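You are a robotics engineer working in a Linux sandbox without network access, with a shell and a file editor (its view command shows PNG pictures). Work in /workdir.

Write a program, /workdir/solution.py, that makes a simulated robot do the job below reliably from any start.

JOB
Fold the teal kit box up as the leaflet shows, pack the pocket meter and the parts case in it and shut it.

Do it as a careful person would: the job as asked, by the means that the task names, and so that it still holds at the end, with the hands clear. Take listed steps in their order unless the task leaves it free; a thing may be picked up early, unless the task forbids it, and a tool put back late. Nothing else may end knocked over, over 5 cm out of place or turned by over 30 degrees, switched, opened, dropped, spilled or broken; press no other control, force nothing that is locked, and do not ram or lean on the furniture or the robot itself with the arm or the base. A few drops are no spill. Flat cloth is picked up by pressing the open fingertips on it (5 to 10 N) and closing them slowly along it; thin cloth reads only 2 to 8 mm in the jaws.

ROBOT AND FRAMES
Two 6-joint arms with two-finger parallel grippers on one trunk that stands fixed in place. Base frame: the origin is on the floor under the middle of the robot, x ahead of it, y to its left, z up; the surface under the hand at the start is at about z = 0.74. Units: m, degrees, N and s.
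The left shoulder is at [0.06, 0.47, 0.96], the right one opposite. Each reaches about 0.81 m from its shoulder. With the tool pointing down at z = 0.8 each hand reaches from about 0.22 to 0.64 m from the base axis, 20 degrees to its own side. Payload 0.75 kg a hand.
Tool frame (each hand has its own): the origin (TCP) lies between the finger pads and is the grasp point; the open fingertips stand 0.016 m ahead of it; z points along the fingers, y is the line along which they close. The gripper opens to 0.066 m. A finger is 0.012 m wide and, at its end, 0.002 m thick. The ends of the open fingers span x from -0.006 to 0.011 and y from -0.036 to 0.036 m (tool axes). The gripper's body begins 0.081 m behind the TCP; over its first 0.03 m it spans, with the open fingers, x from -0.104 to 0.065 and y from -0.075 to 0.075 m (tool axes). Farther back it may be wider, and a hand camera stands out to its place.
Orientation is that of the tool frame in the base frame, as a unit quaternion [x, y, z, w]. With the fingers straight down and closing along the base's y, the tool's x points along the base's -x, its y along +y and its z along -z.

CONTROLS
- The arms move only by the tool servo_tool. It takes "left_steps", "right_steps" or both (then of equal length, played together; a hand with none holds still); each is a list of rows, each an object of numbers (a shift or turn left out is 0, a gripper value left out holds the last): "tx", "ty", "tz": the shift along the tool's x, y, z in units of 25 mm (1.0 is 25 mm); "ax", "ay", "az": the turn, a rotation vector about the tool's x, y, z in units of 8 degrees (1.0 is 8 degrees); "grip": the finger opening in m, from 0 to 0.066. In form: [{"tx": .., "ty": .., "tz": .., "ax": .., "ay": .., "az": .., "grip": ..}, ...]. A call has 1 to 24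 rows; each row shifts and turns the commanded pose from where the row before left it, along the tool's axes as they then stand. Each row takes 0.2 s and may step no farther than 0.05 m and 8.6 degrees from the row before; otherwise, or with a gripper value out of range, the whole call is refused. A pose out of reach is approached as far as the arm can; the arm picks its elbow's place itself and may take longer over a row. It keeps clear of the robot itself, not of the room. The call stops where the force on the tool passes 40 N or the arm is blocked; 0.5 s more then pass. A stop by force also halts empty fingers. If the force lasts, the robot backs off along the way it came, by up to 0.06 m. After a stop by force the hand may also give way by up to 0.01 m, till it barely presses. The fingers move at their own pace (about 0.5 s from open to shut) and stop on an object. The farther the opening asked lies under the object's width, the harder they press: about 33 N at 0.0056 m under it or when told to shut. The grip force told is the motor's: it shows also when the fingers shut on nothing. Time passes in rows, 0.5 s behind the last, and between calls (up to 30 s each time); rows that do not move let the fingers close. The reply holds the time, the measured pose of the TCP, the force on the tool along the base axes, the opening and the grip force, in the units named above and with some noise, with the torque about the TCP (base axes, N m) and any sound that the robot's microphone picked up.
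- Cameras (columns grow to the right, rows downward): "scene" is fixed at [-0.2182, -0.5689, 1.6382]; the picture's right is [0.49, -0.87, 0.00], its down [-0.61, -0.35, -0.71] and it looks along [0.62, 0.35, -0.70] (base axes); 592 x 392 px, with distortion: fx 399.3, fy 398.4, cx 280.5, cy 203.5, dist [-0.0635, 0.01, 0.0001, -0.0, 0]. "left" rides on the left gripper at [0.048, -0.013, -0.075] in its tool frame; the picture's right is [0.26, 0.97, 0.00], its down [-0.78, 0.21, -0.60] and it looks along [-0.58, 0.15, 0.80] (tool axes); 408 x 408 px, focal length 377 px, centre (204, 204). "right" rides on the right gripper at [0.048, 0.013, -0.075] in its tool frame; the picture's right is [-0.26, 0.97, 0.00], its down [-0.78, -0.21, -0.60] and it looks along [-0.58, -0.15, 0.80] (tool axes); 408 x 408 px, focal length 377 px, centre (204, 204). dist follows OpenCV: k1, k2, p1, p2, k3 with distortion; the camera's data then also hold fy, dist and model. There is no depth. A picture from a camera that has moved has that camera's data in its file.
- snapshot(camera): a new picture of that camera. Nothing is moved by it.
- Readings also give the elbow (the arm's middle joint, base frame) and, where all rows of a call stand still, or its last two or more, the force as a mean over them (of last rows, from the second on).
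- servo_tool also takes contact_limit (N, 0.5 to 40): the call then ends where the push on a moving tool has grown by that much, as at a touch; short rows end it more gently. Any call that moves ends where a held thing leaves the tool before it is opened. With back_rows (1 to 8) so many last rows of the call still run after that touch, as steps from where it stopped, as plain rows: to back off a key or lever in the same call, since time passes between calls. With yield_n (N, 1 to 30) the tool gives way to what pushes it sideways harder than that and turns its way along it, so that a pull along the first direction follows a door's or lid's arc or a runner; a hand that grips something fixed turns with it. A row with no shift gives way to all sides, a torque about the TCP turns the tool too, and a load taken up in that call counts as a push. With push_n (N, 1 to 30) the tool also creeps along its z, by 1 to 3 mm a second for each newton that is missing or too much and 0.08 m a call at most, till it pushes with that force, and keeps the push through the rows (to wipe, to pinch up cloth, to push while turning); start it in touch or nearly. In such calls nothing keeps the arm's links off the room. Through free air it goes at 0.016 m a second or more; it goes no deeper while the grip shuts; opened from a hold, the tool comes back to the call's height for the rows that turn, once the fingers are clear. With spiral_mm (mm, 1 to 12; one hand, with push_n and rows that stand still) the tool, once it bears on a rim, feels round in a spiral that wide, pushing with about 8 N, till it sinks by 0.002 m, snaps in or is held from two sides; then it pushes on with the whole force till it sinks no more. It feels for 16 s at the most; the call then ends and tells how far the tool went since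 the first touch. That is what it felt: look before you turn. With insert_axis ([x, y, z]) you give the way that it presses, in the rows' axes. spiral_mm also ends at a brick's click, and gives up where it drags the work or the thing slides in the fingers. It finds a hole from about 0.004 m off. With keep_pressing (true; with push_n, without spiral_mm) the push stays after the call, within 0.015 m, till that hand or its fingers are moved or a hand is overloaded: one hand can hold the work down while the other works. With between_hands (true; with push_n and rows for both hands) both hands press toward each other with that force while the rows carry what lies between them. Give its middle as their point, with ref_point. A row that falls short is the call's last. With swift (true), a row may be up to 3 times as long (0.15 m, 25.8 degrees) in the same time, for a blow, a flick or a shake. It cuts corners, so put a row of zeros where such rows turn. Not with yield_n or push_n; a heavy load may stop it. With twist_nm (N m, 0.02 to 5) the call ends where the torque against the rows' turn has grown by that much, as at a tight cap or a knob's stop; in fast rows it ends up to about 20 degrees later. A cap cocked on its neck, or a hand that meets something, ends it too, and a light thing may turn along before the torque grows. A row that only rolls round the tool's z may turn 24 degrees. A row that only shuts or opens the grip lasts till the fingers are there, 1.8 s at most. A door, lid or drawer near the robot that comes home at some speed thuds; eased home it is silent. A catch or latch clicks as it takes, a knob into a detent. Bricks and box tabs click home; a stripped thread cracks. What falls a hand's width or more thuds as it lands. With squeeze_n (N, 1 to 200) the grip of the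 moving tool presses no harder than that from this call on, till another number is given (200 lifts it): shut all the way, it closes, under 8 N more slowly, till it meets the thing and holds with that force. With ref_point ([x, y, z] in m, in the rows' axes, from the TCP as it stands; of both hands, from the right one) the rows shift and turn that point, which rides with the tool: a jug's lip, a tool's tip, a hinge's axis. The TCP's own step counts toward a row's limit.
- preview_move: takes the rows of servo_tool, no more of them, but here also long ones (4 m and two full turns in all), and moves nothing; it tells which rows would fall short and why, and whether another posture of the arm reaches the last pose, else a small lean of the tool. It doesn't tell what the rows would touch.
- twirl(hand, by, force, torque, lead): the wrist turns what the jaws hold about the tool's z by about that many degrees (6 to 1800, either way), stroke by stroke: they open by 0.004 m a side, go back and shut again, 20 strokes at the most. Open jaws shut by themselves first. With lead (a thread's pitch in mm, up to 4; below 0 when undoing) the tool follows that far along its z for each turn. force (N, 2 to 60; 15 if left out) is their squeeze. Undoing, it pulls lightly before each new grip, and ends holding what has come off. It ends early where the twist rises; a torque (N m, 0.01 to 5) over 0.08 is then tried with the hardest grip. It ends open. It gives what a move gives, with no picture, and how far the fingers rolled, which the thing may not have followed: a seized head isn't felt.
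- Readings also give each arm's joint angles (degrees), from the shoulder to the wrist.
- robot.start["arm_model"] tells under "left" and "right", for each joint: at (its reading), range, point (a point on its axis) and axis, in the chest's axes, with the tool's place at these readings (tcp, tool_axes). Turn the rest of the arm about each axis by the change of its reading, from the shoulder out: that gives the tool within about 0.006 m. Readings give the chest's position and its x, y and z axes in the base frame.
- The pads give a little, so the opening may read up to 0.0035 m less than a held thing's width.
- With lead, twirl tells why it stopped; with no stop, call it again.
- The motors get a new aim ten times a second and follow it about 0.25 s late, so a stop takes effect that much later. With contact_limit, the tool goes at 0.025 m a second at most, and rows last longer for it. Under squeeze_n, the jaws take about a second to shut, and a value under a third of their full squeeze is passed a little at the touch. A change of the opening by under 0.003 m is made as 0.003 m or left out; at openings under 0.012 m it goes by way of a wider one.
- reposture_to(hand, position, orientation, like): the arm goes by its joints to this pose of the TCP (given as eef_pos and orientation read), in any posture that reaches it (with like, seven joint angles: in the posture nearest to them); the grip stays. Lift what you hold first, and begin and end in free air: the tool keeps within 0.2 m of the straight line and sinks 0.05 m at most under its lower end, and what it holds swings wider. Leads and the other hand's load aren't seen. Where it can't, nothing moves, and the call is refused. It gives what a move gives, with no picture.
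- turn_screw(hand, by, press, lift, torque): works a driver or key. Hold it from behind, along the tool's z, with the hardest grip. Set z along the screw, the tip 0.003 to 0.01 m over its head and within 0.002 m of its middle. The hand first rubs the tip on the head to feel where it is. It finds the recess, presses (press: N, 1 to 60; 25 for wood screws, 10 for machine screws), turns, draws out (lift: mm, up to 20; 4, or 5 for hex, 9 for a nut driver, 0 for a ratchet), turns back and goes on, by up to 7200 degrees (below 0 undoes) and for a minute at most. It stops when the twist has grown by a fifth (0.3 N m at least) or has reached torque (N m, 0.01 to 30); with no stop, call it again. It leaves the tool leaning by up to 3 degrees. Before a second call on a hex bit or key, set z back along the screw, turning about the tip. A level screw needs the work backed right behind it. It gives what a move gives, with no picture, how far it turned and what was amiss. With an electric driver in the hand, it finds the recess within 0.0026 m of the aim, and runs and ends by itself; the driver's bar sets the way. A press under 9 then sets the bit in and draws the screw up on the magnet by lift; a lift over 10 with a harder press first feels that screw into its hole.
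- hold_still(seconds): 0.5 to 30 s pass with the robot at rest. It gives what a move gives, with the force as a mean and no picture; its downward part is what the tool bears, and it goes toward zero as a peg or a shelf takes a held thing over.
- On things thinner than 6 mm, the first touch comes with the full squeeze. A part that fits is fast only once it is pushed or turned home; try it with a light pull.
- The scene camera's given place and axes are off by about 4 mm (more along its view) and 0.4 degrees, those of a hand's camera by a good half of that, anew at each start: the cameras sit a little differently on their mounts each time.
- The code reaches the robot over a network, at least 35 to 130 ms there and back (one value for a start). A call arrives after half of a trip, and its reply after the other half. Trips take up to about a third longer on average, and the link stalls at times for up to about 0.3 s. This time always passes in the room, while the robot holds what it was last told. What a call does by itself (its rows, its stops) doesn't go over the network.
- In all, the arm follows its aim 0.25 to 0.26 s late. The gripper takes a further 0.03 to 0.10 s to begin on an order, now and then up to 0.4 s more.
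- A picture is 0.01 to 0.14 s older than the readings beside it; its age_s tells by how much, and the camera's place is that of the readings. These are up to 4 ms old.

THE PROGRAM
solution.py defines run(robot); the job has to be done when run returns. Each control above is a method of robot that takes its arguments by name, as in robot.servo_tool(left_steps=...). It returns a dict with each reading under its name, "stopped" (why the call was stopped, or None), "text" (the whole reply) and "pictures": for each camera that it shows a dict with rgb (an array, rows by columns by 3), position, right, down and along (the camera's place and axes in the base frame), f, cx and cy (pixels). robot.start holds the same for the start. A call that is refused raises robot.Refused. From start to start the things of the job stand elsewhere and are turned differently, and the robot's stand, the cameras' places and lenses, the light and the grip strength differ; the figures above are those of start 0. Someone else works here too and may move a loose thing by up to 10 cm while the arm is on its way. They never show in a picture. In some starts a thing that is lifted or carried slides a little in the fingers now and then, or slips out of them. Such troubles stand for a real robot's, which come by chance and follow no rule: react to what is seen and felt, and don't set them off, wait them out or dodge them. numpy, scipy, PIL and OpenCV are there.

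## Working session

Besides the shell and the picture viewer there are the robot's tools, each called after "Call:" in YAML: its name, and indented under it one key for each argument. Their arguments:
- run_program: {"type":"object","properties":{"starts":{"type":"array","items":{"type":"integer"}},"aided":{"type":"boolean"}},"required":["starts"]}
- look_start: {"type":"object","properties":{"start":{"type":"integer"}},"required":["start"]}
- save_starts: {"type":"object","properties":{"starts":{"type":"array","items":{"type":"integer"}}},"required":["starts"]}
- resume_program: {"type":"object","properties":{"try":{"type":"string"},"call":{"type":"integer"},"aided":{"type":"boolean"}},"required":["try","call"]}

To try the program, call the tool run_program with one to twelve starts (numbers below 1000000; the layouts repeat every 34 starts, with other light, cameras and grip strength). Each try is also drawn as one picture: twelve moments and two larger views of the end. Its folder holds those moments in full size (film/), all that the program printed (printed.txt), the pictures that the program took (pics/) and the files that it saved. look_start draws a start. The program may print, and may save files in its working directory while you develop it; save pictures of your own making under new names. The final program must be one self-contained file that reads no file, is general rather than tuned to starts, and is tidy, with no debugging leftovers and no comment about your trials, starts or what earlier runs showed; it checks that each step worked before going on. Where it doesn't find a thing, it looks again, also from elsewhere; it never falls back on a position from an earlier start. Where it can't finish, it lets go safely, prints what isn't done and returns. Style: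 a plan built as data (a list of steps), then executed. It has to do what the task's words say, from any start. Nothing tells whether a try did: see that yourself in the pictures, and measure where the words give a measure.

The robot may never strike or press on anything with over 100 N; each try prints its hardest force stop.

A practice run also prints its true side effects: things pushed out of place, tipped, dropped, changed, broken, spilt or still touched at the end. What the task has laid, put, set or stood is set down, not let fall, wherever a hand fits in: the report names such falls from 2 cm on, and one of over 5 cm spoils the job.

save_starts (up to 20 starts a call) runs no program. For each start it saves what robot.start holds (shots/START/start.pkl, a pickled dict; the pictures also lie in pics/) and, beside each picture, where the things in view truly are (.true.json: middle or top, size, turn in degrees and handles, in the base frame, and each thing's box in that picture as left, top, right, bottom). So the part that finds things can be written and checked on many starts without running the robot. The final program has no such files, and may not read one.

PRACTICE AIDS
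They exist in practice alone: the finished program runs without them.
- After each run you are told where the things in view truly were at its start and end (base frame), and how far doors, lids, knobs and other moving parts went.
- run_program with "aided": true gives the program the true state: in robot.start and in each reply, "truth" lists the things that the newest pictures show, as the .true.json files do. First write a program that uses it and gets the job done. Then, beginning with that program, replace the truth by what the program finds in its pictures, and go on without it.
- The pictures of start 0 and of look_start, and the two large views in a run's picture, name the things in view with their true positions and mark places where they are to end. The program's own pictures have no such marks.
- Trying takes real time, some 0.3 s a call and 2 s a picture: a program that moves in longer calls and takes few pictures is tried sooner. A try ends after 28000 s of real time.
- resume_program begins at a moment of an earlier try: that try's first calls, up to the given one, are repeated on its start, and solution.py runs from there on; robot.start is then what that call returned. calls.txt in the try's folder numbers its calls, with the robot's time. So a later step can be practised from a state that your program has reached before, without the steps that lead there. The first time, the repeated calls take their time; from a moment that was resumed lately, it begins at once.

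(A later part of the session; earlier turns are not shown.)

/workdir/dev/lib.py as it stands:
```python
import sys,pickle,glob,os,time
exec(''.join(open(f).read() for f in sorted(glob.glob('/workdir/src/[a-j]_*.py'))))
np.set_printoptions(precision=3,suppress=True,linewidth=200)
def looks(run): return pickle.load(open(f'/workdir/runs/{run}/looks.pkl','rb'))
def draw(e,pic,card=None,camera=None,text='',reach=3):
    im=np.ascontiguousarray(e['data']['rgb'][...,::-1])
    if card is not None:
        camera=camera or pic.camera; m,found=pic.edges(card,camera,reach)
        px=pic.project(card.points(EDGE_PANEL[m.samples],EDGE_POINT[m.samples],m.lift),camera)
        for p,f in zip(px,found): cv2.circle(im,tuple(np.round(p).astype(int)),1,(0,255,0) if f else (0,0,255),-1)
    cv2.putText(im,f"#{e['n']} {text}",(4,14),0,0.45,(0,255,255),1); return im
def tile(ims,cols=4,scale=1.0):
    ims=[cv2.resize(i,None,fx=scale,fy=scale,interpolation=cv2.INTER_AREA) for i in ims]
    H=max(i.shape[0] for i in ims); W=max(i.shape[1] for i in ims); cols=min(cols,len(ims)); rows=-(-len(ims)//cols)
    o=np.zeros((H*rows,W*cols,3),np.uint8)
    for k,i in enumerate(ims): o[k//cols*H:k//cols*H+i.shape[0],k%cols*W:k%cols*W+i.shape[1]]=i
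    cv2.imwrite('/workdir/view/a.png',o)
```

View /workdir/runs/084_start1033/film.png

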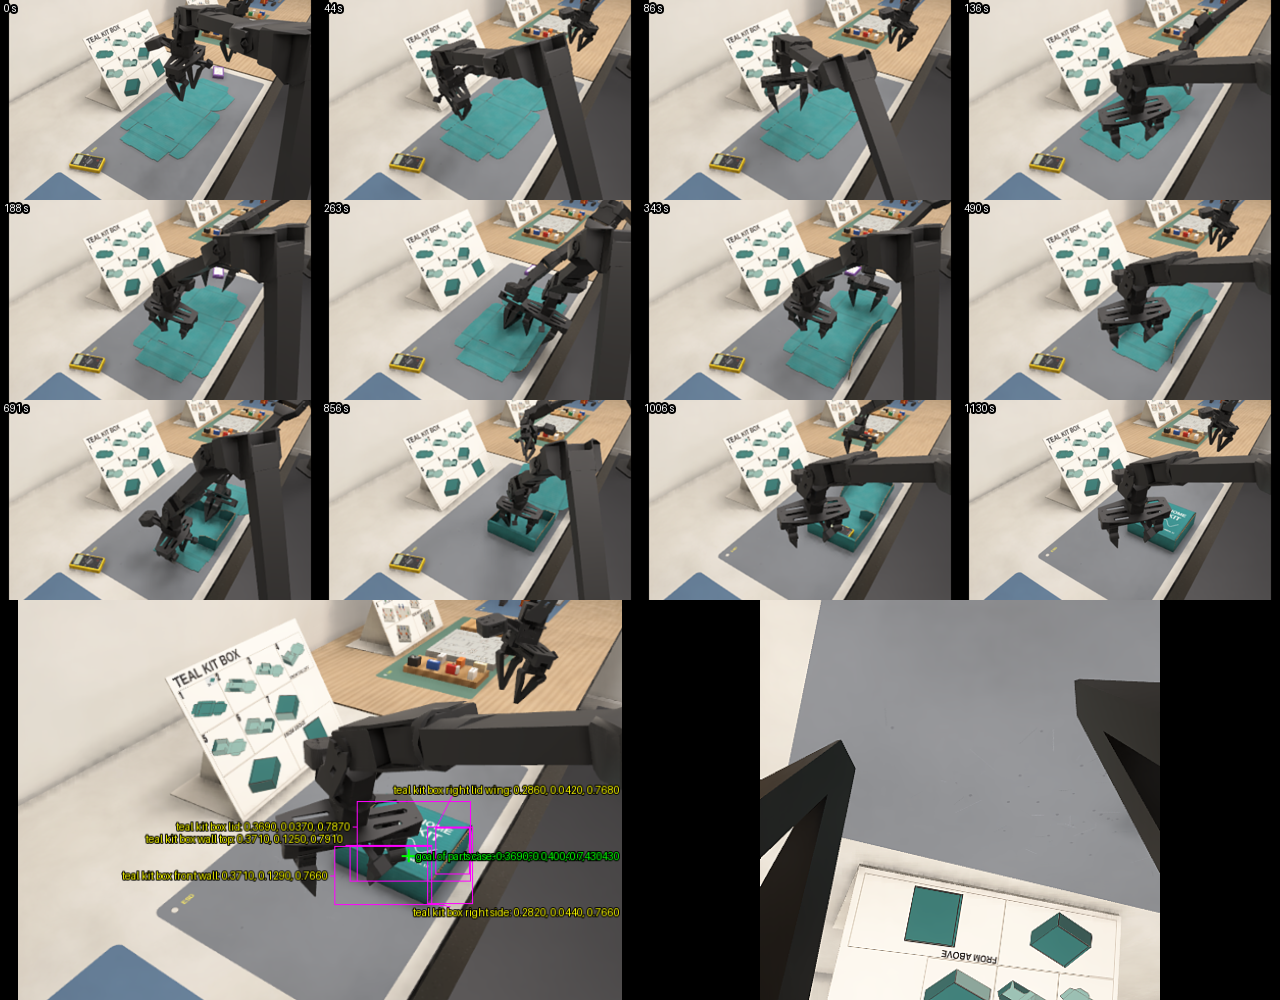

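View /workdir/runs/084_start1039/film.png

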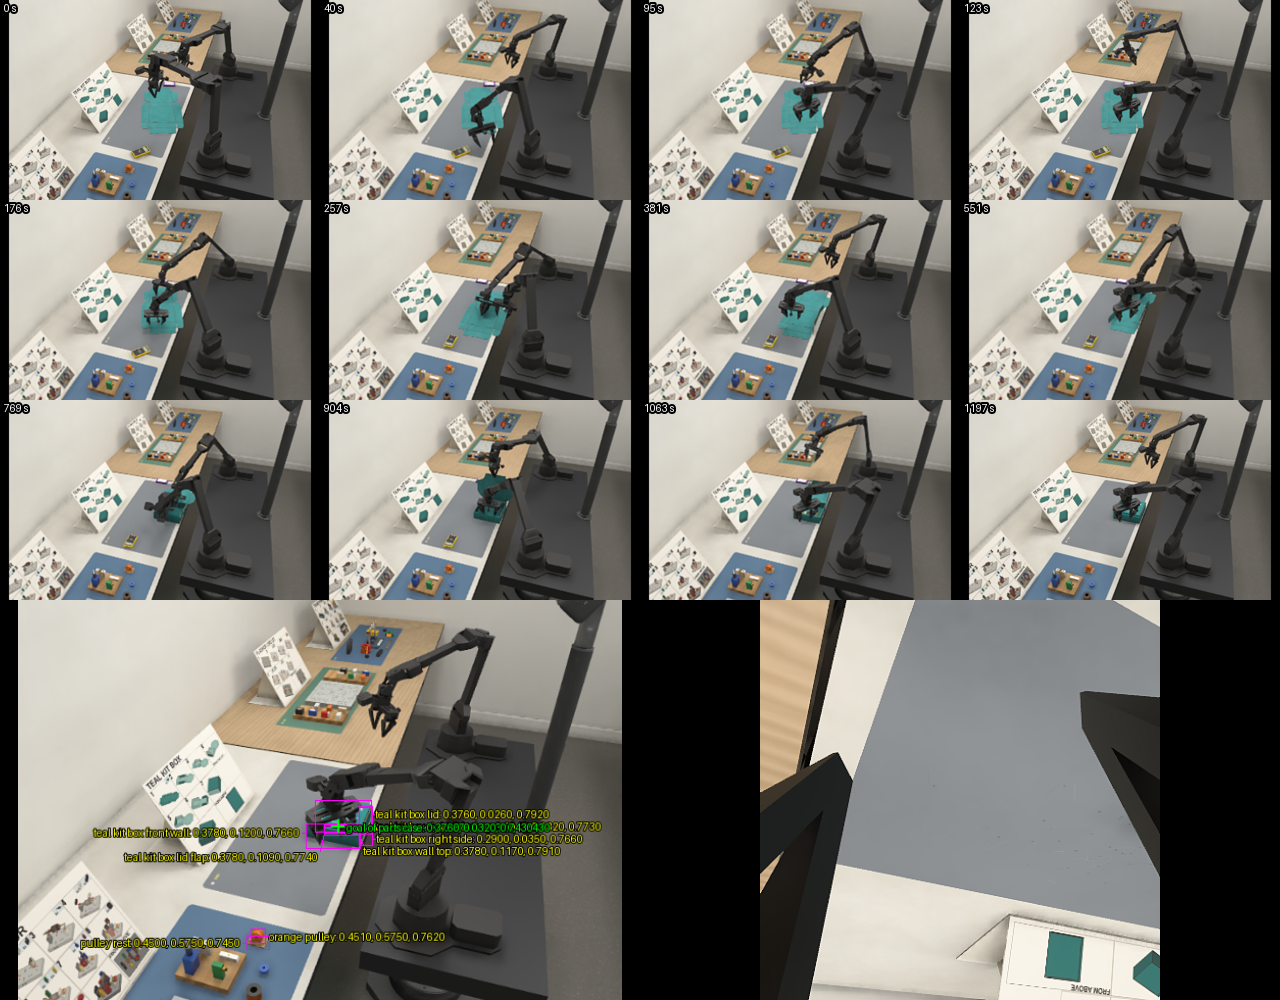

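```bash
cd /workdir && cat dev/an11.py | head -70; ls runs/084_start1039 | head -20; grep -n "^\[8\]" runs/084_start1039/out.txt | cut -c1-220 | head -70
```

```text
import glob,re,sys,numpy as np
np.set_printoptions(precision=2,suppress=True,linewidth=200)
def vec(l,k): return np.array(re.search(k+r' \[([^\]]*)\]',l).group(1).split(),float)
rows={'near':[],'far':[],'front':[]}
for f in sorted(sum((glob.glob(f'/workdir/runs/{p}_start*/verb.txt') for p in sys.argv[1:]),[])):
    L=[l for l in open(f) if re.match(r'#\d+ \d+s prise_(side|front)/prise l tip',l)]
    for i in range(0,len(L)-3,4):
        a,b,c,d=L[i:i+4]; t=vec(a,'tip')
        kind='front' if 'prise_front' in a else 'far' if t[0]>0 else 'near'; key={'front':'fw','far':'fs','near':'ns'}[kind]
        out={'front':np.array([0,1,0]),'far':np.array([1,0,0]),'near':np.array([-1,0,0])}[kind]
        ang=lambda l: float((re.findall(r' %s=(\S+)'%key,l) or [0])[0]); w=lambda l: float(re.search(r' w([\d.]+)',l).group(1))
        rows[kind].append([ang(c),ang(d),ang(a),vec(a,'err')[2],vec(b,'tip')[2]-t[2],vec(b,'err')@out,w(b)-w(a),w(b),vec(b,'F')@out,vec(b,'F')[2],vec(a,'F')[2],vec(c,'err')@out,vec(c,'err')[2],w(c)])
names='top rest before floor rise xerr dw wb Fout Fz Fz0 xend zend wc'.split()
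for k,r in rows.items():
    r=np.array(r); r0=r[r[:,2]<1.6]; print(k,len(r),'from flat',len(r0)); print('          ',' '.join('%6s'%n for n in names))
    for lab,m in (('slip<2',r0[:,1]<2),('part',(r0[:,1]>=2)&(r0[:,1]<8.5)),('good',r0[:,1]>=8.5)):
        if m.any(): print('%-6s %3d'%(lab,m.sum()),' '.join('%6.2f'%v for v in r0[m].mean(0))); print('        sd',' '.join('%6.2f'%v for v in r0[m].std(0)))
    r1=r[r[:,2]>=1.6]; print('  from raised',len(r1),'good',(r1[:,1]>=8.5).sum())
calls.txt
film
film.png
looks.pkl
out.txt
pics
printed.txt
solution.py
states.pkl
verb.txt
```

```bash
cd /workdir && grep -n "prise_side/prise l tip" runs/084_start1039/verb.txt | cut -c1-260 | head -24; echo; grep -n "prise_side/prise l tip" runs/084_start1032/verb.txt | cut -c1-260 | head -8; grep -n "prise_side/prise l tip" runs/083_start1039/verb.txt | cut -c1-260 | head -14
```

```text
98:#113 260s prise_side/prise l tip [-117.8 11.4 -0.8] err [-0.1 1.4 -1.8] F [-5 11 7] w50.0 q [-62 33 107 12 37 16] | [0.399 0.099 1.   ] 
100:#114 262s prise_side/prise l tip [-108.8 10.0 -0.6] err [-0.1 0.0 0.8] F [-9 0 5] w51.4 q [-62 33 105 13 37 17] | [0.399 0.098 1.   ] 
102:#115 265s prise_side/prise l tip [-102.3 8.9 24.2] err [-4.0 -1.1 -4.0] F [-16 2 -8] w51.9 q [-61 30 104 11 41 21] | [0.399 0.097 1.   ] ns=31
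104:#116 266s prise_side/prise l tip [-120.5 10.4 34.0] err [0.2 0.4 -1.3] F [7 -12 -5] w50.0 q [-63 28 107 11 42 17] | [0.399 0.097 1.   ] ns=11
111:#121 275s prise_side/prise l tip [-117.4 10.4 0.1] err [0.3 0.4 -0.8] F [-1 2 7] w50.0 q [-62 33 106 12 37 17] | [0.399 0.097 1.   ] ns=11
113:#122 277s prise_side/prise l tip [-106.7 10.9 -0.7] err [2.0 0.9 -0.4] F [-6 -1 1] w50.8 q [-61 33 105 12 38 18] | [0.399 0.097 1.   ] ns=10
115:#123 281s prise_side/prise l tip [-92.4 10.3 27.7] err [3.9 -0.6 -0.4] F [-11 2 -7] w51.0 q [-60 30 104 12 41 21] | [0.399 0.097 1.   ] ns=47
117:#124 282s prise_side/prise l tip [-120.1 9.9 34.6] err [0.6 -0.1 -0.8] F [7 -13 -5] w50.0 q [-63 28 106 11 42 18] | [0.399 0.097 1.   ] ns=20
124:#129 290s prise_side/prise l tip [-117.3 10.6 1.0] err [0.4 0.6 0.1] F [-3 5 8] w50.0 q [-63 33 106 12 37 16] | [0.399 0.097 1.   ] ns=17
126:#130 292s prise_side/prise l tip [-104.2 12.2 0.1] err [4.5 2.2 -0.4] F [-3 -3 0] w50.8 q [-61 33 105 13 38 18] | [0.399 0.097 1.   ] ns=16
128:#131 296s prise_side/prise l tip [-87.1 12.7 26.9] err [6.6 0.4 -2.0] F [-6 -1 -12] w50.6 q [-59 30 104 12 41 22] | [0.398 0.097 0.   ] ns=54
130:#132 297s prise_side/prise l tip [-121.0 10.2 35.0] err [-0.2 0.2 -0.4] F [7 -12 -6] w50.0 q [-63 28 106 11 42 18] | [0.398 0.097 0.   ] ns=24
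137:#137 306s prise_side/prise l tip [-118.8 11.9 1.4] err [-1.1 1.9 0.5] F [-6 10 12] w49.8 q [-63 32 107 12 37 17] | [0.398 0.097 0.   ] ns=15
139:#138 308s prise_side/prise l tip [-102.9 11.7 1.1] err [5.8 1.7 0.3] F [-1 -3 1] w50.8 q [-61 33 105 13 37 19] | [0.398 0.097 0.   ] ns=18
141:#139 312s prise_side/prise l tip [-85.1 12.5 27.7] err [7.3 0.8 -2.2] F [-6 -1 -12] w50.4 q [-59 30 104 12 41 22] | [0.398 0.097 0.   ] ns=56
143:#140 313s prise_side/prise l tip [-120.5 9.6 34.3] err [0.2 -0.4 -1.1] F [6 -12 -4] w50.0 q [-63 28 107 11 42 19] | [0.398 0.097 0.   ] ns=26
189:#178 443s prise_side/prise l tip [116.2 12.7 4.2] err [-1.5 2.7 3.3] F [-3 4 16] w48.3 q [-38 59 51 -7 77 -126] | [0.356 0.101 0.   ] ns=87 nfe=-13
191:#179 445s prise_side/prise l tip [107.3 10.0 7.2] err [-1.4 0.0 3.5] F [-4 9 -2] w51.4 q [-38 57 55 -7 75 -127] | [0.356 0.101 0.   ] fs=3 ns=87 nfe=-13
193:#180 449s prise_side/prise l tip [92.9 10.1 41.0] err [-4.0 0.1 5.1] F [25 -10 -1] w51.0 q [-39 52 59 -8 77 -128] | [0.355 0.101 0.   ] fs=46 ns=87 nfe=-13
195:#181 450s prise_side/prise l tip [119.0 12.6 33.1] err [-1.7 2.6 -2.3] F [-20 14 2] w49.8 q [-38 57 50 -7 80 -126] | [0.355 0.101 0.   ] fs=18 ns=87 nfe=-13

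85:#102 246s prise_side/prise l tip [-117.7 10.9 3.7] err [0.1 0.9 2.8] F [-5 14 15] w50.2 q [-64 33 105 14 40 15] | [0.397 0.097 3.   ] 
87:#103 247s prise_side/prise l tip [-108.9 9.7 4.0] err [-0.2 -0.3 0.7] F [-9 -2 4] w51.7 q [-63 34 104 14 40 17] | [0.396 0.096 2.   ] 
89:#104 251s prise_side/prise l tip [-100.5 8.2 31.4] err [-2.1 -1.5 -1.4] F [-15 6 -7] w51.9 q [-62 31 102 13 44 19] | [0.397 0.095 2.   ] ns=34
91:#105 252s prise_side/prise l tip [-121.8 10.0 33.6] err [-1.1 -0.0 -1.7] F [6 -16 -5] w50.0 q [-64 29 104 13 44 16] | [0.397 0.095 2.   ] ns=11
137:#142 374s prise_side/prise l tip [117.0 10.7 4.3] err [-0.7 0.7 3.4] F [-19 16 11] w49.5 q [-39 58 53 -5 76 -127] | [0.35  0.103 1.   ] ns=87 nfe=-12 nbe=-12
139:#143 376s prise_side/prise l tip [109.0 9.3 6.0] err [0.3 -0.7 2.3] F [26 -14 -2] w51.7 q [-39 56 57 -6 74 -127] | [0.35  0.103 1.   ] fs=2 ns=87 nfe=-12 nbe=-12
141:#144 380s prise_side/prise l tip [95.5 9.4 39.4] err [-3.0 0.2 4.5] F [21 -6 -3] w51.3 q [-40 51 60 -6 77 -129] | [0.349 0.104 2.   ] fs=44 ns=87 nfe=-12 nbe=-12
143:#145 380s prise_side/prise l tip [121.3 11.9 33.1] err [0.6 1.9 -2.3] F [-22 17 1] w50.0 q [-38 56 52 -5 80 -127] | [0.349 0.103 2.   ] fs=17 ns=87 nfe=-12 nbe=-12
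97:#113 255s prise_side/prise l tip [-119.0 11.1 -0.9] err [-1.3 1.1 -1.8] F [-4 3 7] w50.0 q [-63 32 107 12 37 16] | [0.396 0.099 1.   ] 
99:#114 257s prise_side/prise l tip [-108.4 10.0 -0.8] err [0.3 -0.0 0.5] F [-7 -4 1] w51.0 q [-62 33 106 12 37 17] | [0.396 0.098 1.   ] 
101:#115 261s prise_side/prise l tip [-99.5 8.8 27.7] err [-1.6 -1.1 -0.2] F [-16 3 -5] w51.9 q [-61 30 105 12 41 20] | [0.396 0.097 1.   ] ns=35
103:#116 262s prise_side/prise l tip [-120.8 9.8 35.6] err [-0.1 -0.2 0.3] F [6 -12 -6] w50.0 q [-63 27 107 11 42 17] | [0.396 0.097 1.   ] ns=13
110:#121 270s prise_side/prise l tip [-117.9 9.9 0.3] err [-0.2 -0.1 -0.6] F [-2 2 8] w50.0 q [-63 33 106 12 37 16] | [0.396 0.097 1.   ] ns=12
112:#122 272s prise_side/prise l tip [-106.1 11.5 -0.8] err [2.7 1.5 -0.6] F [-7 2 1] w50.8 q [-62 33 105 12 38 18] | [0.396 0.097 1.   ] ns=12
114:#123 276s prise_side/prise l tip [-90.0 10.8 27.8] err [5.6 -0.7 -0.1] F [-8 0 -8] w50.8 q [-60 30 104 12 41 21] | [0.396 0.096 1.   ] ns=51
116:#124 277s prise_side/prise l tip [-121.3 8.8 35.0] err [-0.6 -1.2 -0.3] F [7 -13 -6] w50.0 q [-64 28 106 11 42 17] | [0.396 0.097 1.   ] ns=22
123:#129 286s prise_side/prise l tip [-118.3 11.8 1.4] err [-0.5 1.8 0.4] F [-5 9 11] w50.0 q [-63 32 107 12 38 16] | [0.396 0.097 1.   ] ns=16
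125:#130 288s prise_side/prise l tip [-103.7 11.3 2.5] err [5.0 1.3 1.6] F [-3 -4 2] w51.0 q [-62 33 105 13 38 18] | [0.396 0.097 1.   ] ns=16
127:#131 292s prise_side/prise l tip [-85.9 11.7 29.2] err [7.4 0.4 -2.1] F [-5 -0 -12] w50.4 q [-60 30 103 12 42 21] | [0.396 0.097 1.   ] ns=56
129:#132 293s prise_side/prise l tip [-120.5 9.5 35.4] err [0.2 -0.5 0.0] F [8 -13 -6] w50.0 q [-63 28 107 11 42 18] | [0.396 0.097 1.   ] ns=25
175:#169 411s prise_side/prise l tip [116.6 10.8 4.2] err [-1.1 0.8 3.3] F [3 -2 12] w48.7 q [-38 59 52 -7 76 -126] | [0.353 0.102 0.   ] ns=88 nfe=-15
177:#170 413s prise_side/prise l tip [108.4 9.4 7.5] err [-0.3 -0.6 3.8] F [-2 8 -2] w51.7 q [-39 57 55 -7 75 -126] | [0.353 0.102 0.   ] fs=3 ns=88 nfe=-15
```

```bash
cd /workdir && sed -n 92,160p runs/084_start1039/verb.txt | cut -c1-250
```

```text
#108 249s pin/press_on r tip [20.6 -11.1 6.7] err [-0.1 0.4 2.1] F [7 9 17] w0.0 q [51 56 69 59 22 -78] | [0.4 0.1 1. ] 
#109 252s view/fly l tip [-200.3 60.3 132.8] err [-1.5 1.0 -0.5] F [-4 12 -2] w65.9 q [-70 15 106 6 73 -45] | [0.4   0.099 1.   ] 
   look #110 0.96 pose [398 100] 1.2 err [-1.7 0.9] 0.2 
   act #110
#111 257s approach/fly l tip [-116.8 12.3 43.8] err [0.9 2.3 -0.1] F [0 -2 6] w50.0 q [-62 27 106 11 44 18] | [0.4   0.099 1.   ] 
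#112 258s approach/move l tip [-117.2 11.4 8.4] err [0.5 1.4 -0.5] F [1 -3 6] w50.0 q [-62 31 107 12 38 17] | [0.4   0.099 1.   ] 
#113 260s prise_side/prise l tip [-117.8 11.4 -0.8] err [-0.1 1.4 -1.8] F [-5 11 7] w50.0 q [-62 33 107 12 37 16] | [0.399 0.099 1.   ] 
#113 260s prise_side/prise r tip [19.5 -12.0 6.8] err [-1.2 -1.4 2.3] F [2 5 15] w0.0 q [51 56 70 58 22 -78] | [0.399 0.099 1.   ] 
#114 262s prise_side/prise l tip [-108.8 10.0 -0.6] err [-0.1 0.0 0.8] F [-9 0 5] w51.4 q [-62 33 105 13 37 17] | [0.399 0.098 1.   ] 
#114 262s prise_side/prise r tip [19.3 -12.9 6.8] err [-1.4 -2.3 2.2] F [16 11 13] w0.0 q [51 56 70 58 23 -78] | [0.399 0.098 1.   ] 
#115 265s prise_side/prise l tip [-102.3 8.9 24.2] err [-4.0 -1.1 -4.0] F [-16 2 -8] w51.9 q [-61 30 104 11 41 21] | [0.399 0.097 1.   ] ns=31
#115 265s prise_side/prise r tip [18.7 -13.6 6.7] err [-2.0 -3.0 2.2] F [7 2 16] w0.0 q [51 56 70 58 23 -78] | [0.399 0.097 1.   ] ns=31
#116 266s prise_side/prise l tip [-120.5 10.4 34.0] err [0.2 0.4 -1.3] F [7 -12 -5] w50.0 q [-63 28 107 11 42 17] | [0.399 0.097 1.   ] ns=11
#116 266s prise_side/prise r tip [18.7 -13.6 6.7] err [-2.0 -3.0 2.2] F [-1 -4 19] w0.0 q [51 56 70 58 23 -78] | [0.399 0.097 1.   ] ns=11
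#117 269s view/fly l tip [-197.6 62.2 134.3] err [-0.5 -0.6 -0.7] F [1 2 -8] w65.9 q [-73 21 99 11 83 -33] | [0.399 0.097 1.   ] ns=11
   look #118 0.92 pose [399 99] 1.1 err [0.1 1.6] 0.1 ns=-0/11 nfe=4/0 nbe=-3/0
   act #118
#119 272s approach/fly l tip [-118.0 11.6 42.8] err [-0.3 1.6 -1.1] F [1 -3 5] w50.0 q [-62 27 106 10 44 19] | [0.399 0.097 1.   ] ns=11
#120 274s approach/move l tip [-117.0 10.8 8.5] err [0.8 0.8 -0.4] F [2 -4 5] w50.0 q [-62 32 106 12 38 17] | [0.399 0.097 1.   ] ns=11
#121 275s prise_side/prise l tip [-117.4 10.4 0.1] err [0.3 0.4 -0.8] F [-1 2 7] w50.0 q [-62 33 106 12 37 17] | [0.399 0.097 1.   ] ns=11
#121 275s prise_side/prise r tip [18.0 -12.2 6.7] err [-2.0 -2.9 2.2] F [-1 -4 20] w0.0 q [51 56 70 58 23 -77] | [0.399 0.097 1.   ] ns=11
#122 277s prise_side/prise l tip [-106.7 10.9 -0.7] err [2.0 0.9 -0.4] F [-6 -1 1] w50.8 q [-61 33 105 12 38 18] | [0.399 0.097 1.   ] ns=10
#122 277s prise_side/prise r tip [17.9 -12.2 6.8] err [-2.1 -3.0 2.2] F [14 8 16] w0.0 q [51 56 70 58 23 -78] | [0.399 0.097 1.   ] ns=10
#123 281s prise_side/prise l tip [-92.4 10.3 27.7] err [3.9 -0.6 -0.4] F [-11 2 -7] w51.0 q [-60 30 104 12 41 21] | [0.399 0.097 1.   ] ns=47
#123 281s prise_side/prise r tip [17.9 -12.4 6.8] err [-2.1 -3.2 2.2] F [9 2 17] w0.0 q [51 56 70 58 23 -78] | [0.399 0.097 1.   ] ns=47
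#124 282s prise_side/prise l tip [-120.1 9.9 34.6] err [0.6 -0.1 -0.8] F [7 -13 -5] w50.0 q [-63 28 106 11 42 18] | [0.399 0.097 1.   ] ns=20
#124 282s prise_side/prise r tip [17.8 -12.5 6.7] err [-2.2 -3.3 2.1] F [8 6 18] w0.0 q [51 56 70 58 23 -78] | [0.399 0.097 1.   ] ns=20
#125 284s view/fly l tip [-196.9 62.0 135.1] err [0.2 -0.8 0.1] F [0 2 -8] w65.9 q [-73 21 98 11 83 -32] | [0.399 0.097 1.   ] ns=20
   look #126 0.90 pose [398 98] 0.9 err [-0.8 0.9] -0.1 fs=3/0 ns=5/20 nfe=5/0
   act #126
#127 288s approach/fly l tip [-117.5 10.4 43.9] err [0.2 0.4 0.0] F [1 -3 6] w50.0 q [-63 27 106 11 44 19] | [0.399 0.097 1.   ] ns=20
#128 289s approach/move l tip [-118.3 10.2 8.4] err [-0.6 0.2 -0.5] F [2 -3 6] w50.0 q [-63 31 106 11 38 18] | [0.399 0.097 1.   ] ns=20
#129 290s prise_side/prise l tip [-117.3 10.6 1.0] err [0.4 0.6 0.1] F [-3 5 8] w50.0 q [-63 33 106 12 37 16] | [0.399 0.097 1.   ] ns=17
#129 290s prise_side/prise r tip [18.7 -11.8 6.7] err [-2.2 -3.3 2.1] F [4 4 18] w0.0 q [51 56 70 58 22 -78] | [0.399 0.097 1.   ] ns=17
#130 292s prise_side/prise l tip [-104.2 12.2 0.1] err [4.5 2.2 -0.4] F [-3 -3 0] w50.8 q [-61 33 105 13 38 18] | [0.399 0.097 1.   ] ns=16
#130 292s prise_side/prise r tip [18.4 -12.0 6.8] err [-2.5 -3.5 2.3] F [-0 -5 18] w0.0 q [51 56 70 58 23 -78] | [0.399 0.097 1.   ] ns=16
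#131 296s prise_side/prise l tip [-87.1 12.7 26.9] err [6.6 0.4 -2.0] F [-6 -1 -12] w50.6 q [-59 30 104 12 41 22] | [0.398 0.097 0.   ] ns=54
#131 296s prise_side/prise r tip [17.6 -12.0 6.6] err [-3.3 -3.6 2.1] F [3 -3 18] w0.0 q [51 56 70 58 23 -78] | [0.398 0.097 0.   ] ns=54
#132 297s prise_side/prise l tip [-121.0 10.2 35.0] err [-0.2 0.2 -0.4] F [7 -12 -6] w50.0 q [-63 28 106 11 42 18] | [0.398 0.097 0.   ] ns=24
#132 297s prise_side/prise r tip [17.8 -12.0 6.5] err [-3.1 -3.5 1.9] F [-3 -7 23] w0.0 q [51 56 70 57 23 -77] | [0.398 0.097 0.   ] ns=24
#133 300s view/fly l tip [-197.1 62.5 135.6] err [0.0 -0.3 0.6] F [1 1 -8] w65.9 q [-73 21 99 11 83 -33] | [0.398 0.097 0.   ] ns=24
   look #134 0.87 pose [397 98] 0.4 err [-1.2 0.7] 0.4 fs=3/0 ns=8/24 nfe=5/0
   act #134
#135 303s approach/fly l tip [-119.1 10.0 43.8] err [-1.4 0.0 -0.1] F [1 -3 5] w50.0 q [-63 27 106 10 43 19] | [0.398 0.097 0.   ] ns=24
#136 305s approach/move l tip [-117.0 10.1 9.5] err [0.7 0.1 0.6] F [3 -4 5] w50.0 q [-63 31 106 12 38 17] | [0.398 0.097 0.   ] ns=24
#137 306s prise_side/prise l tip [-118.8 11.9 1.4] err [-1.1 1.9 0.5] F [-6 10 12] w49.8 q [-63 32 107 12 37 17] | [0.398 0.097 0.   ] ns=15
#137 306s prise_side/prise r tip [19.4 -11.4 6.4] err [-3.0 -3.3 1.9] F [-3 -6 21] w0.0 q [51 56 70 58 23 -78] | [0.398 0.097 0.   ] ns=15
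#138 308s prise_side/prise l tip [-102.9 11.7 1.1] err [5.8 1.7 0.3] F [-1 -3 1] w50.8 q [-61 33 105 13 37 19] | [0.398 0.097 0.   ] ns=18
#138 308s prise_side/prise r tip [19.4 -11.4 6.5] err [-3.0 -3.3 1.9] F [3 -0 19] w0.0 q [51 56 70 57 23 -77] | [0.398 0.097 0.   ] ns=18
#139 312s prise_side/prise l tip [-85.1 12.5 27.7] err [7.3 0.8 -2.2] F [-6 -1 -12] w50.4 q [-59 30 104 12 41 22] | [0.398 0.097 0.   ] ns=56
#139 312s prise_side/prise r tip [19.2 -11.4 6.5] err [-3.2 -3.3 2.0] F [8 1 17] w0.0 q [51 56 70 57 23 -77] | [0.398 0.097 0.   ] ns=56
#140 313s prise_side/prise l tip [-120.5 9.6 34.3] err [0.2 -0.4 -1.1] F [6 -12 -4] w50.0 q [-63 28 107 11 42 19] | [0.398 0.097 0.   ] ns=26
#140 313s prise_side/prise r tip [19.3 -11.4 6.5] err [-3.1 -3.3 1.9] F [-1 -2 20] w0.0 q [51 56 70 57 23 -77] | [0.398 0.097 0.   ] ns=26
#141 315s view/fly l tip [-196.8 62.7 134.5] err [0.3 -0.2 -0.5] F [1 2 -8] w65.9 q [-73 21 99 11 83 -32] | [0.398 0.097 0.   ] ns=26
   look #142 0.87 pose [397 98] 0.5 err [-0.7 1.3] 0.5 fs=3/0 ns=12/26 nfe=5/0
9 #142 315s raise the near side
   act #142
#143 321s approach/fly l tip [-116.6 49.1 56.7] err [0.6 -0.9 0.6] F [6 -12 -5] w50.0 q [-58 20 115 8 42 -155] | [0.398 0.097 0.   ] ns=26
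#144 323s approach/move l tip [-118.3 52.9 4.6] err [-1.2 2.9 -1.4] F [-5 9 5] w50.0 q [-58 27 116 10 33 -157] | [0.398 0.097 0.   ] ns=26
#145 328s act/raise_side l tip [-50.7 49.6 28.1] err [2.5 -0.4 1.6] F [-16 9 14] w9.0 q [-51 28 107 8 40 -147] | [0.399 0.097 0.   ] ns=141 nfe=-11 nbe=-11
#145 328s act/raise_side r tip [19.0 -12.0 6.4] err [-2.9 -3.3 1.9] F [-2 -6 19] w0.0 q [51 56 70 58 23 -78] | [0.399 0.097 0.   ] ns=141 nfe=-11 nbe=-11
#147 361s act/raise_side l tip [-81.9 50.3 38.1] err [-2.0 0.3 -0.6] F [9 -11 -6] w40.7 q [-54 25 111 8 40 -150] | [0.399 0.097 0.   ] ns=88 nfe=-13 nbe=-13
#147 361s act/raise_side r tip [19.2 -11.8 6.6] err [-2.7 -3.1 2.0] F [-1 -4 22] w0.0 q [51 56 70 58 23 -78] | [0.399 0.097 0.   ] ns=88 nfe=-13 nbe=-13
#148 362s raise_side/rise l tip [-81.0 50.3 89.1] err [-1.1 0.3 0.4] F [-1 1 -8] w40.7 q [-54 19 109 7 48 -149] | [0.399 0.097 0.   ] ns=88 nfe=-13 nbe=-13
#149 365s view/fly l tip [-200.6 50.7 132.5] err [-1.8 -0.2 0.2] F [6 -12 -2] w65.7 q [-66 3 122 -1 47 -72] | [0.399 0.097 0.   ] ns=88 nfe=-13 nbe=-13
   look #150 0.98 pose [400 98] 0.1 err [1.3 1.2] 0.1 ns=87 nfe=-13
10 #150 365s slide the blank within reach
#151 371s view/fly l tip [-14.0 118.4 243.6] err [-1.6 -0.3 1.4] F [-16 6 -4] w65.7 q [-22 27 73 -32 104 -5] | [0.399 0.097 0.   ] ns=88 nfe=-13
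   look #152 0.94 pose [398 97] 0.1 err [-0.6 0.0] 0.1 ns=88 nfe=-14 nbe=1/-13
```

```bash
cd /workdir && cat src/d_eyes.py src/g_look.py
```

```text
# ---------------------------------------------------------------- pictures
# A hand's error: 6 joint offsets, a shift of the whole arm, and the shift and turn of its camera's mount.

ERROR_SIGMA = np.r_[0.8, 0.7, 0.7, 2.5, 1.5, 3.0, [0.002] * 3, [0.0004] * 3, [0.3] * 3]
MOUNT = slice(9, 12)
SLACK_SIGMA = np.r_[[0.0007] * 3, [0.2] * 3]        # what the error model leaves open in one posture
TEAL_CHROMA = 0.31
# Outlines (x, z in mm) of the finger beside the camera and of the one opposite.
FINGERS = {1: np.array([(-2.7, -8), (-0.6, 15.0), (9.4, 14.6), (16.5, -5)]),
           -1: np.array([(-6.2, -8), (-1.2, 15.8), (8.7, 15.9), (15.3, -5)])}
Camera = namedtuple('Camera', 'eye axes')
Matches = namedtuple('Matches', 'samples lift pixels normals')


def true_tool(hand, q, error):
    """Where the fingers' ends really are at these readings, and the tool's axes."""
    chain = forward(hand, q + error[:6])
    return chain.tcp + error[6:9] + chain.axes @ TIP, chain.axes


def camera_of(data):
    axes = Rotation.from_matrix(np.array([data['right'], data['down'], data['along']]).T).as_matrix()
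    return Camera(np.array(data['position'], float), axes)


def sample(image, pixels, outside=np.nan, order=1):
    return map_coordinates(image, [pixels[..., 1], pixels[..., 0]], order=order, cval=outside, output=float)


def steepest_fall(image, pixels, normals, reach):
    """The place along each normal where the image falls most, and by how much."""
    steps = np.arange(-reach - 1, reach + 1.1, 0.5)
    profile = sample(image, pixels[:, None] + normals[:, None] * steps[:, None])
    fall, steps = np.nan_to_num(profile[:, :-4] - profile[:, 4:]), steps[2:-2]
    best = np.clip((fall * (1 - 0.4 * (steps / reach) ** 2)).argmax(1), 1, len(steps) - 2)
    before, peak, after = (fall[np.arange(len(best)), best + k] for k in (-1, 0, 1))
    offset = steps[best] + 0.25 * np.clip((before - after) / np.minimum(before - 2 * peak + after, -1e-6), -2, 2)
    return pixels + normals * offset[:, None], peak


def chroma(rgb):
    """Green against red, and blue against green."""
    red, green, blue = np.moveaxis(rgb, -1, 0)
    return (green - red) / (green + red + 10), (blue - green) / (blue + green + 10)


class Picture:
    """A picture as maps of the job's colours, with its camera; whites collects that camera's colour of grey things."""

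    def __init__(self, data, whites, hand=None, q=None, width=0.066):
        self.hand, self.q = hand, q
        self.focal = np.array([data['f'], data.get('fy', data['f'])])
        self.middle = np.array([data['cx'], data['cy']]) - 0.5
        self.distortion = data.get('dist', (0, 0))[:2]
        self.camera = camera_of(data)
        rgb = cv2.GaussianBlur(data['rgb'].astype(np.float32), (0, 0), 0.6) + 0.5
        if hand:
            chain = forward(hand, q)
            self.mount = Camera((self.camera.eye - chain.tcp) @ chain.axes - TIP, chain.axes.T @ self.camera.axes)
            top = round(209 - 1500 * width)             # the black finger sinks in the picture as it shuts
            grey = rgb[top:top + 25, ::SIDE[hand]][:, :30]
            dark = 1.7 * np.median(grey)
        else:
            grey, dark = rgb, 0.45 * np.median(rgb)
        white = np.median(grey / grey[..., 1:2], axis=(0, 1))
        neutral = (np.hypot(*chroma(rgb / white)) < 0.12) & (rgb.mean(2) > dark) & (rgb.max(2) < 250)
        if neutral.sum() > 8000:
            white = np.median(rgb[neutral] / rgb[neutral][:, 1:2], axis=0)
            whites.append(white)
        rgb /= np.median(whites, axis=0) if len(whites) > 2 else white
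        self.light = rgb.max(2) / dark
        self.green, self.blue = chroma(rgb)
        self.teal = self.green / TEAL_CHROMA
        is_teal = np.clip(2.5 * self.teal - 0.75, 0, 1) * (abs(self.blue - 0.02) < 0.1)
        shade = 0.56 * np.median(self.light[is_teal > 0.9]) if (is_teal > 0.9).sum() > 3000 else 1
        black = ((self.light < max(1, shade)) & (self.teal < 0.45)).astype(np.uint8)
        size = 15 if hand else 7            # narrower dark strips are cut edges and their shadows
        robot = black & cv2.dilate(cv2.erode(black, np.ones((size, size))), np.ones((3 * size, 3 * size)))
        self.clear = 1 - cv2.dilate(robot, np.ones((9, 9) if hand else (3, 3)))
        self.votes = (is_teal - 0.5) * self.clear

    def placed(self, error, slack=np.zeros(6)):
        """The hand's camera, given that hand's error."""
        tip, axes = true_tool(self.hand, self.q, error)
        axes = turn(slack[3:]) @ axes @ turn(error[12:])
        return Camera(tip + slack[:3] + axes @ (self.mount.eye + error[MOUNT]), axes @ self.mount.axes)

    def project(self, points, camera=None):
        eye, axes = camera or self.camera
        local = (points - eye) @ axes
        flat = local[..., :2] / np.maximum(local[..., 2:], 1e-3)
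        square = np.minimum((flat ** 2).sum(-1, keepdims=True), 2)
        return flat * (1 + self.distortion[0] * square + self.distortion[1] * square ** 2) * self.focal + self.middle

    def sights(self, spacing):
        """Lines of sight, in the camera's axes, through a grid of pixels, and their votes for teal."""
        pixels = np.mgrid[4:self.votes.shape[1]:spacing, 4:self.votes.shape[0]:spacing].reshape(2, -1).T
        return np.c_[(pixels - self.middle) / self.focal, np.ones(len(pixels))], self.votes[pixels[:, 1], pixels[:, 0]]

    def from_above(self, image, xs, ys, z):
        """A map of the picture laid out on a level plane, with rows along x and columns along y."""
        grid = np.stack([*np.meshgrid(xs, ys, indexing='ij'), np.full((len(xs), len(ys)), z)], -1)
        return sample(image, self.project(grid), 0)

    def normals(self, points, outward, along, camera):
        """Pixels of edge points and the edge's outward normals in the picture."""
        pixels = self.project(points, camera)
        tangent = unit(self.project(points + along * 0.001, camera) - pixels + 1e-9)
        normal = self.project(points + outward * 0.001, camera) - pixels
        return pixels, unit(normal - tangent * (normal * tangent).sum(1)[:, None] + 1e-9)

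    def edges(self, card, camera, reach):
        """The card's edges in view: their matches within reach, and which of them were found."""
        samples, lift = card.visible_edges(camera.eye)
        panels, outward = EDGE_PANEL[samples], EDGE_NORMAL[samples]
        pixels, normals = self.normals(card.points(panels, EDGE_POINT[samples], lift), card.vectors(panels, outward),
                                       card.vectors(panels, outward[:, ::-1] * (1, -1)), camera)
        shown = sample(self.clear, pixels, 0, 0) > 0
        pixels, fall = steepest_fall(self.teal, pixels[shown], normals[shown], reach)
        found = (fall > 0.22) & (sample(self.clear, pixels, 0, 0) > 0)
        return Matches(samples[shown], lift[shown], pixels, normals[shown]), found

    def misfit(self, card, camera, matches):
        points = card.points(EDGE_PANEL[matches.samples], EDGE_POINT[matches.samples], matches.lift)
        return ((self.project(points, camera) - matches.pixels) * matches.normals).sum(1)

    def mount_shift(self, width):
        """The shift of the camera on its mount, from where the picture shows the open fingers."""
        points, outward, along = [], [], []
        for side, outline in FINGERS.items():
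            for start, end in zip(outline, outline[1:]):
                way = unit(end - start)
                for x, z in np.linspace(start + way, end - way, 12) / 1000:
                    points.append((x, -side * SIDE[self.hand] * width / 2, z))
                    along.append((way[0], 0, way[1]))
                    outward.append((-way[1], 0, way[0]))
        points, shift = np.array(points) - TIP, np.zeros(3)
        darkness = -np.clip(self.light, 0, 1.6)

        def camera(moved):
            return Camera(self.mount.eye + moved, self.mount.axes)

        for reach in (32, 20, 10, 5, 3):
            pixels, normals = self.normals(points, np.array(outward), np.array(along), camera(shift))
            pixels, fall = steepest_fall(darkness, pixels, normals, reach)
            shift = solve(lambda s: ((self.project(points, camera(s)) - pixels) * normals).sum(1)[fall > 0.2],
                          shift, np.zeros(3), np.full(3, 0.003), reach / 4)
        return shift


# ---------------------------------------------------------------- looking

# A hand camera's view: the point of the box frame, the heading and slant of the line of sight, and its length.
View = namedtuple('View', 'hand target heading slant distance')
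CALIBRATION_VIEWS = [View('left', (0, 90, 0), -90, 10, 0.32), View('left', (-50, 90, 0), -130, 35, 0.25),
                     View('left', (50, 80, 0), -30, 35, 0.25), View('left', (0, 110, 0), -90, 45, 0.26),
                     View('left', (0, 60, 0), 120, 15, 0.28), View('left', (40, 100, 0), -60, 15, 0.23),
                     View('right', (0, -150, 0), 90, 10, 0.34), View('right', (-50, -130, 0), 130, 35, 0.25),
                     View('right', (60, -130, 0), 30, 35, 0.25), View('right', (0, -120, 0), 90, 45, 0.28),
                     View('right', (0, -240, 0), -120, 15, 0.28), View('right', (40, -250, 0), 60, 20, 0.24)]


class Worker(Mover):
    """The arms together with what their cameras have seen."""

    def __init__(self, robot):
        super().__init__(robot)
        self.items = {}                 # name: x, y and yaw
        self.calibrated = False
        self.seen = set()               # the looks taken since anything was last touched
        self.whites = {camera: [] for camera in (*HANDS, 'scene')}
        self.mounts = {hand: Picture(robot.start['pictures'][hand], [], hand, arm.q).mount for hand, arm in self.arms.items()}

    def snapshot(self, hand=None):
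        """A picture of a hand's camera at rest, or of the scene camera."""
        data = self.robot.snapshot(camera=hand or 'scene')['pictures'][hand or 'scene']
        if hand is None:
            return Picture(data, self.whites['scene'])
        eye, axes = camera_of(data)
        axes = axes @ self.mounts[hand].axes.T
        q = inverse(hand, eye - axes @ (self.mounts[hand].eye + TIP), axes)
        picture = Picture(data, self.whites[hand], hand, q, self.arms[hand].width)
        picture.camera = picture.placed(self.arms[hand].error)
        return picture

    def view(self, hand, target, heading, slant, distance, unlike=()):
        """A picture of a point along a line of sight, from the nearest posture or one unlike earlier ones."""
        arm, mount = self.arms[hand], self.mounts[hand]
        sight = rot_z(heading) @ rot_y(-slant) @ -UP
        in_tool = aim(mount.axes @ (0, -0.05, 1), np.array([0, 1.0, 0]))
        options = []
        for spin in range(0, 360, 20):
            axes = aim(sight, rot_z(heading)[:, 1]) @ rot_z(spin) @ in_tool.T
            options.append([Way(target - sight * distance - axes @ mount.eye, axes, OPEN)])

        def cost(qs):
            if len(unlike):
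                return -min(np.linalg.norm(qs[0] - q) for q in unlike) / 2e4
            return max(abs(qs[0] - arm.q) / JOINT_STEP) / 3e3 + strain(qs)

        self.fly(hand, self.choose(hand, options, True, cost)[0])
        return self.snapshot(hand)

    def card_view(self, view, unlike=()):
        target = self.card.at(*view.target)
        if not self.calibrated:
            target[0] = np.clip(target[0], 0.33, 0.5)
        return self.view(view.hand, target, self.card.yaw + view.heading, view.slant, view.distance, unlike)

    def find_card(self, pictures, shapes=({},), yaw_span=30):
        """Search for the card's silhouette in any of some shapes (angles of creases); tell how well it fits."""
        card, _ = max((search_card(self.card.bent(angles), pictures, 0.24, yaw_span, 0.016) for angles in shapes),
                      key=lambda entry: entry[1])
        self.card, share = search_card(card, pictures, 0.02, 6, 0.004)
        return share

    def survey(self):
        """Find the flat blank and calibrate both hands on it."""
        for hand in HANDS:
            self.home(hand)
        pictures = [self.snapshot()]
        if self.find_card(pictures, yaw_span=60) < 0.6:
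            for hand in HANDS:
                pictures.append(self.view(hand, np.array([0.42, 0.08 * SIDE[hand], TABLE]), -60 * SIDE[hand], 20, 0.42))
                self.home(hand)
            self.find_card(pictures, yaw_span=60)
        views, shifts = [], {hand: [] for hand in HANDS}
        for view in CALIBRATION_VIEWS:
            self.home(OTHER[view.hand])
            try:
                picture = self.card_view(view, [picture.q for picture, _ in views if picture.hand == view.hand])
            except Trouble:
                continue
            shifts[view.hand].append(picture.mount_shift(self.arms[view.hand].width))
            matches = register(picture, self.card)
            if matches:
                views.append((picture, matches))
        while all(sum(picture.hand == hand for picture, _ in views) >= 4 for hand in HANDS):
            card, errors, misfits = calibrate(views, self.card, {hand: np.median(shifts[hand], axis=0) for hand in HANDS})
            if misfits.max() < 1:
                if all(max(abs(error[:9] / ERROR_SIGMA[:9])) < 4.5 for error in errors.values()):
                    self.card, self.calibrated = card, True
                    for hand, arm in self.arms.items():
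                        arm.error = errors[hand]
                return
            del views[misfits.argmax()]

    def look(self, view, scans=()):
        """Update the card's state from a view; where it is not made out, search for it and look from elsewhere."""
        if not self.arms[OTHER[view.hand]].hold:
            self.home(OTHER[view.hand])
        best = Sighting(self.card, 0)
        shapes = [{}] + (scans[0][::len(scans[0]) // 8 + 1] if scans else [])
        for heading, slant, farther in ((0, 0, 0), (30, 5, 0.03), (-30, 5, 0.03), (0, -15, 0.06)):
            try:
                picture = self.card_view(view._replace(heading=view.heading + heading, slant=view.slant + slant,
                                                       distance=view.distance + farther))
            except Trouble:
                continue
            for search in (False, True):
                if search:
                    self.find_card([picture, self.snapshot()], shapes)
                best = max(best, track(picture, self.arms[view.hand].error, self.card, scans), key=lambda s: s.share)
                if best.share > 0.62:
                    self.card = best.card
                if best.share > 0.79:
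                    return
        if best.share < 0.62:
            raise Trouble('the box cannot be made out')

    def look_for(self, name):
        """Find an item: where it was last, where the scene camera shows its colour, then all over the bench."""
        def places():
            if name in self.items:
                yield self.items[name][:2]
            for pose, _ in item_blobs(self.snapshot(), name)[:2]:
                yield pose[:2]
            usual = 1 if name == 'pocket meter' else -1
            yield from (np.array([x, y * usual]) for y in (0.35, 0.12, 0.55, -0.12, -0.35) for x in (0.34, 0.52))

        for place in places():
            for distance in (0.3, 0.26):
                hand = 'left' if place[1] > 0 else 'right'
                try:
                    self.home(OTHER[hand])
                    reach = place - shoulder(hand)[:2]
                    picture = self.view(hand, np.r_[place, TABLE], np.degrees(np.arctan2(reach[1], reach[0])),
                                        np.interp(np.linalg.norm(reach), [0.35, 0.6], [5, 25]), distance)
                except Trouble:
                    break
                pose, blobs = fit_item(picture, name), item_blobs(picture, name)
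                if pose is not None:
                    self.items[name] = pose
                    return
                if not blobs:
                    break
                place = blobs[0][0][:2]
        raise Trouble(f'the {name} is nowhere to be seen')
```

```bash
cd /workdir && ls runs/084_start1039/pics | sed -n 1,200p | tr '\n' ' ' | cut -c1-1500; cat mont; ls -la runs/084_start1039/*.pkl; grep -n "looks" dev/debug.py | head; cat dev/t_track.py | head -60
```

```text
000_left.json 000_left.png 000_right.json 000_right.png 000_scene.json 000_scene.png 006_scene.json 006_scene.png 009_left.json 009_left.png 013_left.json 013_left.png 017_left.json 017_left.png 021_left.json 021_left.png 025_left.json 025_left.png 029_left.json 029_left.png 033_right.json 033_right.png 037_right.json 037_right.png 041_right.json 041_right.png 045_right.json 045_right.png 049_right.json 049_right.png 052_right.json 052_right.png 053_scene.json 053_scene.png 055_right.json 055_right.png 056_scene.json 056_scene.png 059_left.json 059_left.png 063_right.json 063_right.png 065_right.json 065_right.png 068_right.json 068_right.png 073_right.json 073_right.png 080_right.json 080_right.png 084_left.json 084_left.png 099_left.json 099_left.png 101_left.json 101_left.png 104_left.json 104_left.png 106_left.json 106_left.png 108_left.json 108_left.png 114_left.json 114_left.png 120_left.json 120_left.png 124_right.json 124_right.png 127_left.json 127_left.png 134_left.json 134_left.png 143_left.json 143_left.png 152_left.json 152_left.png 161_left.json 161_left.png 170_left.json 170_left.png 180_left.json 180_left.png 182_left.json 182_left.png 198_left.json 198_left.png 200_left.json 200_left.png 207_left.json 207_left.png 217_left.json 217_left.png 226_left.json 226_left.png 228_left.json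 228_left.png 243_left.json 243_left.png 245_left.json 245_left.png 252_left.json 252_left.png 261_left.json 261_left.png 270_left.json 270_left.png 274_right.json 274_right.png 281_
#!/usr/bin/env python3
# mont [run] pattern... : tile pictures of a run into view/a.png
import sys,glob,os,cv2,numpy as np
args=sys.argv[1:]; scale=1.0; cols=3
while args and args[0].startswith('-'):
    if args[0]=='-s': scale=float(args[1])
    if args[0]=='-c': cols=int(args[1])
    args=args[2:]
d=sorted(glob.glob('/workdir/runs/*_start*'))[-1]
if args and '_start' in args[0]: d='/workdir/runs/'+args[0]; args=args[1:]
fs=[f for a in (args or ['pics/*.png']) for f in sorted(glob.glob(d+'/'+a))]
ims=[]
for f in fs:
    im=cv2.resize(cv2.imread(f),None,fx=scale,fy=scale,interpolation=cv2.INTER_CUBIC if scale>1 else cv2.INTER_AREA); cv2.putText(im,os.path.basename(f)[:-4],(4,14),0,0.45,(0,255,255),1); ims.append(im)
H=max(i.shape[0] for i in ims); W=max(i.shape[1] for i in ims); cols=min(cols,len(ims)); rows=-(-len(ims)//cols)
o=np.zeros((H*rows,W*cols,3),np.uint8)
for k,i in enumerate(ims): o[k//cols*H:k//cols*H+i.shape[0],k%cols*W:k%cols*W+i.shape[1]]=i
cv2.imwrite('/workdir/view/a.png',o); print(len(ims),o.shape)
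-rw-r--r-- 1 agent agent 43440975 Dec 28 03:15 runs/084_start1039/looks.pkl
-rw-r--r-- 1 agent agent   444462 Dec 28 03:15 runs/084_start1039/states.pkl
121:        pickle.dump(LOOKS, open('looks.pkl', 'wb')); pickle.dump(STATES, open('states.pkl', 'wb'))
exec(open('/workdir/dev/lib.py').read())
ims=[]
for arg in sys.argv[1:]:
    run,ns=arg.split(':')
    for e in looks(run):
        if e['kind']=='track' and str(e['n']) in ns.split(','):
            pic=Picture(e['data'],e['hand'],e['q']); pic.camera=pic.placed(e['error']); s=track(pic,e['error'],Card(e['card']),e['scans'])
            t=' '.join('%s=%.0f/%.0f'%(''.join(w[0] for w in n.split()),s.card[n],a) for n,a in e['angles'].items() if abs(a-s.card[n])>2)
            print(run,e['n'],round(s.share,2),t); ims.append(draw(e,pic,s.card,text=t))
tile(ims,3 if len(ims)<7 else 4,1.1 if len(ims)<7 else 0.85)
```

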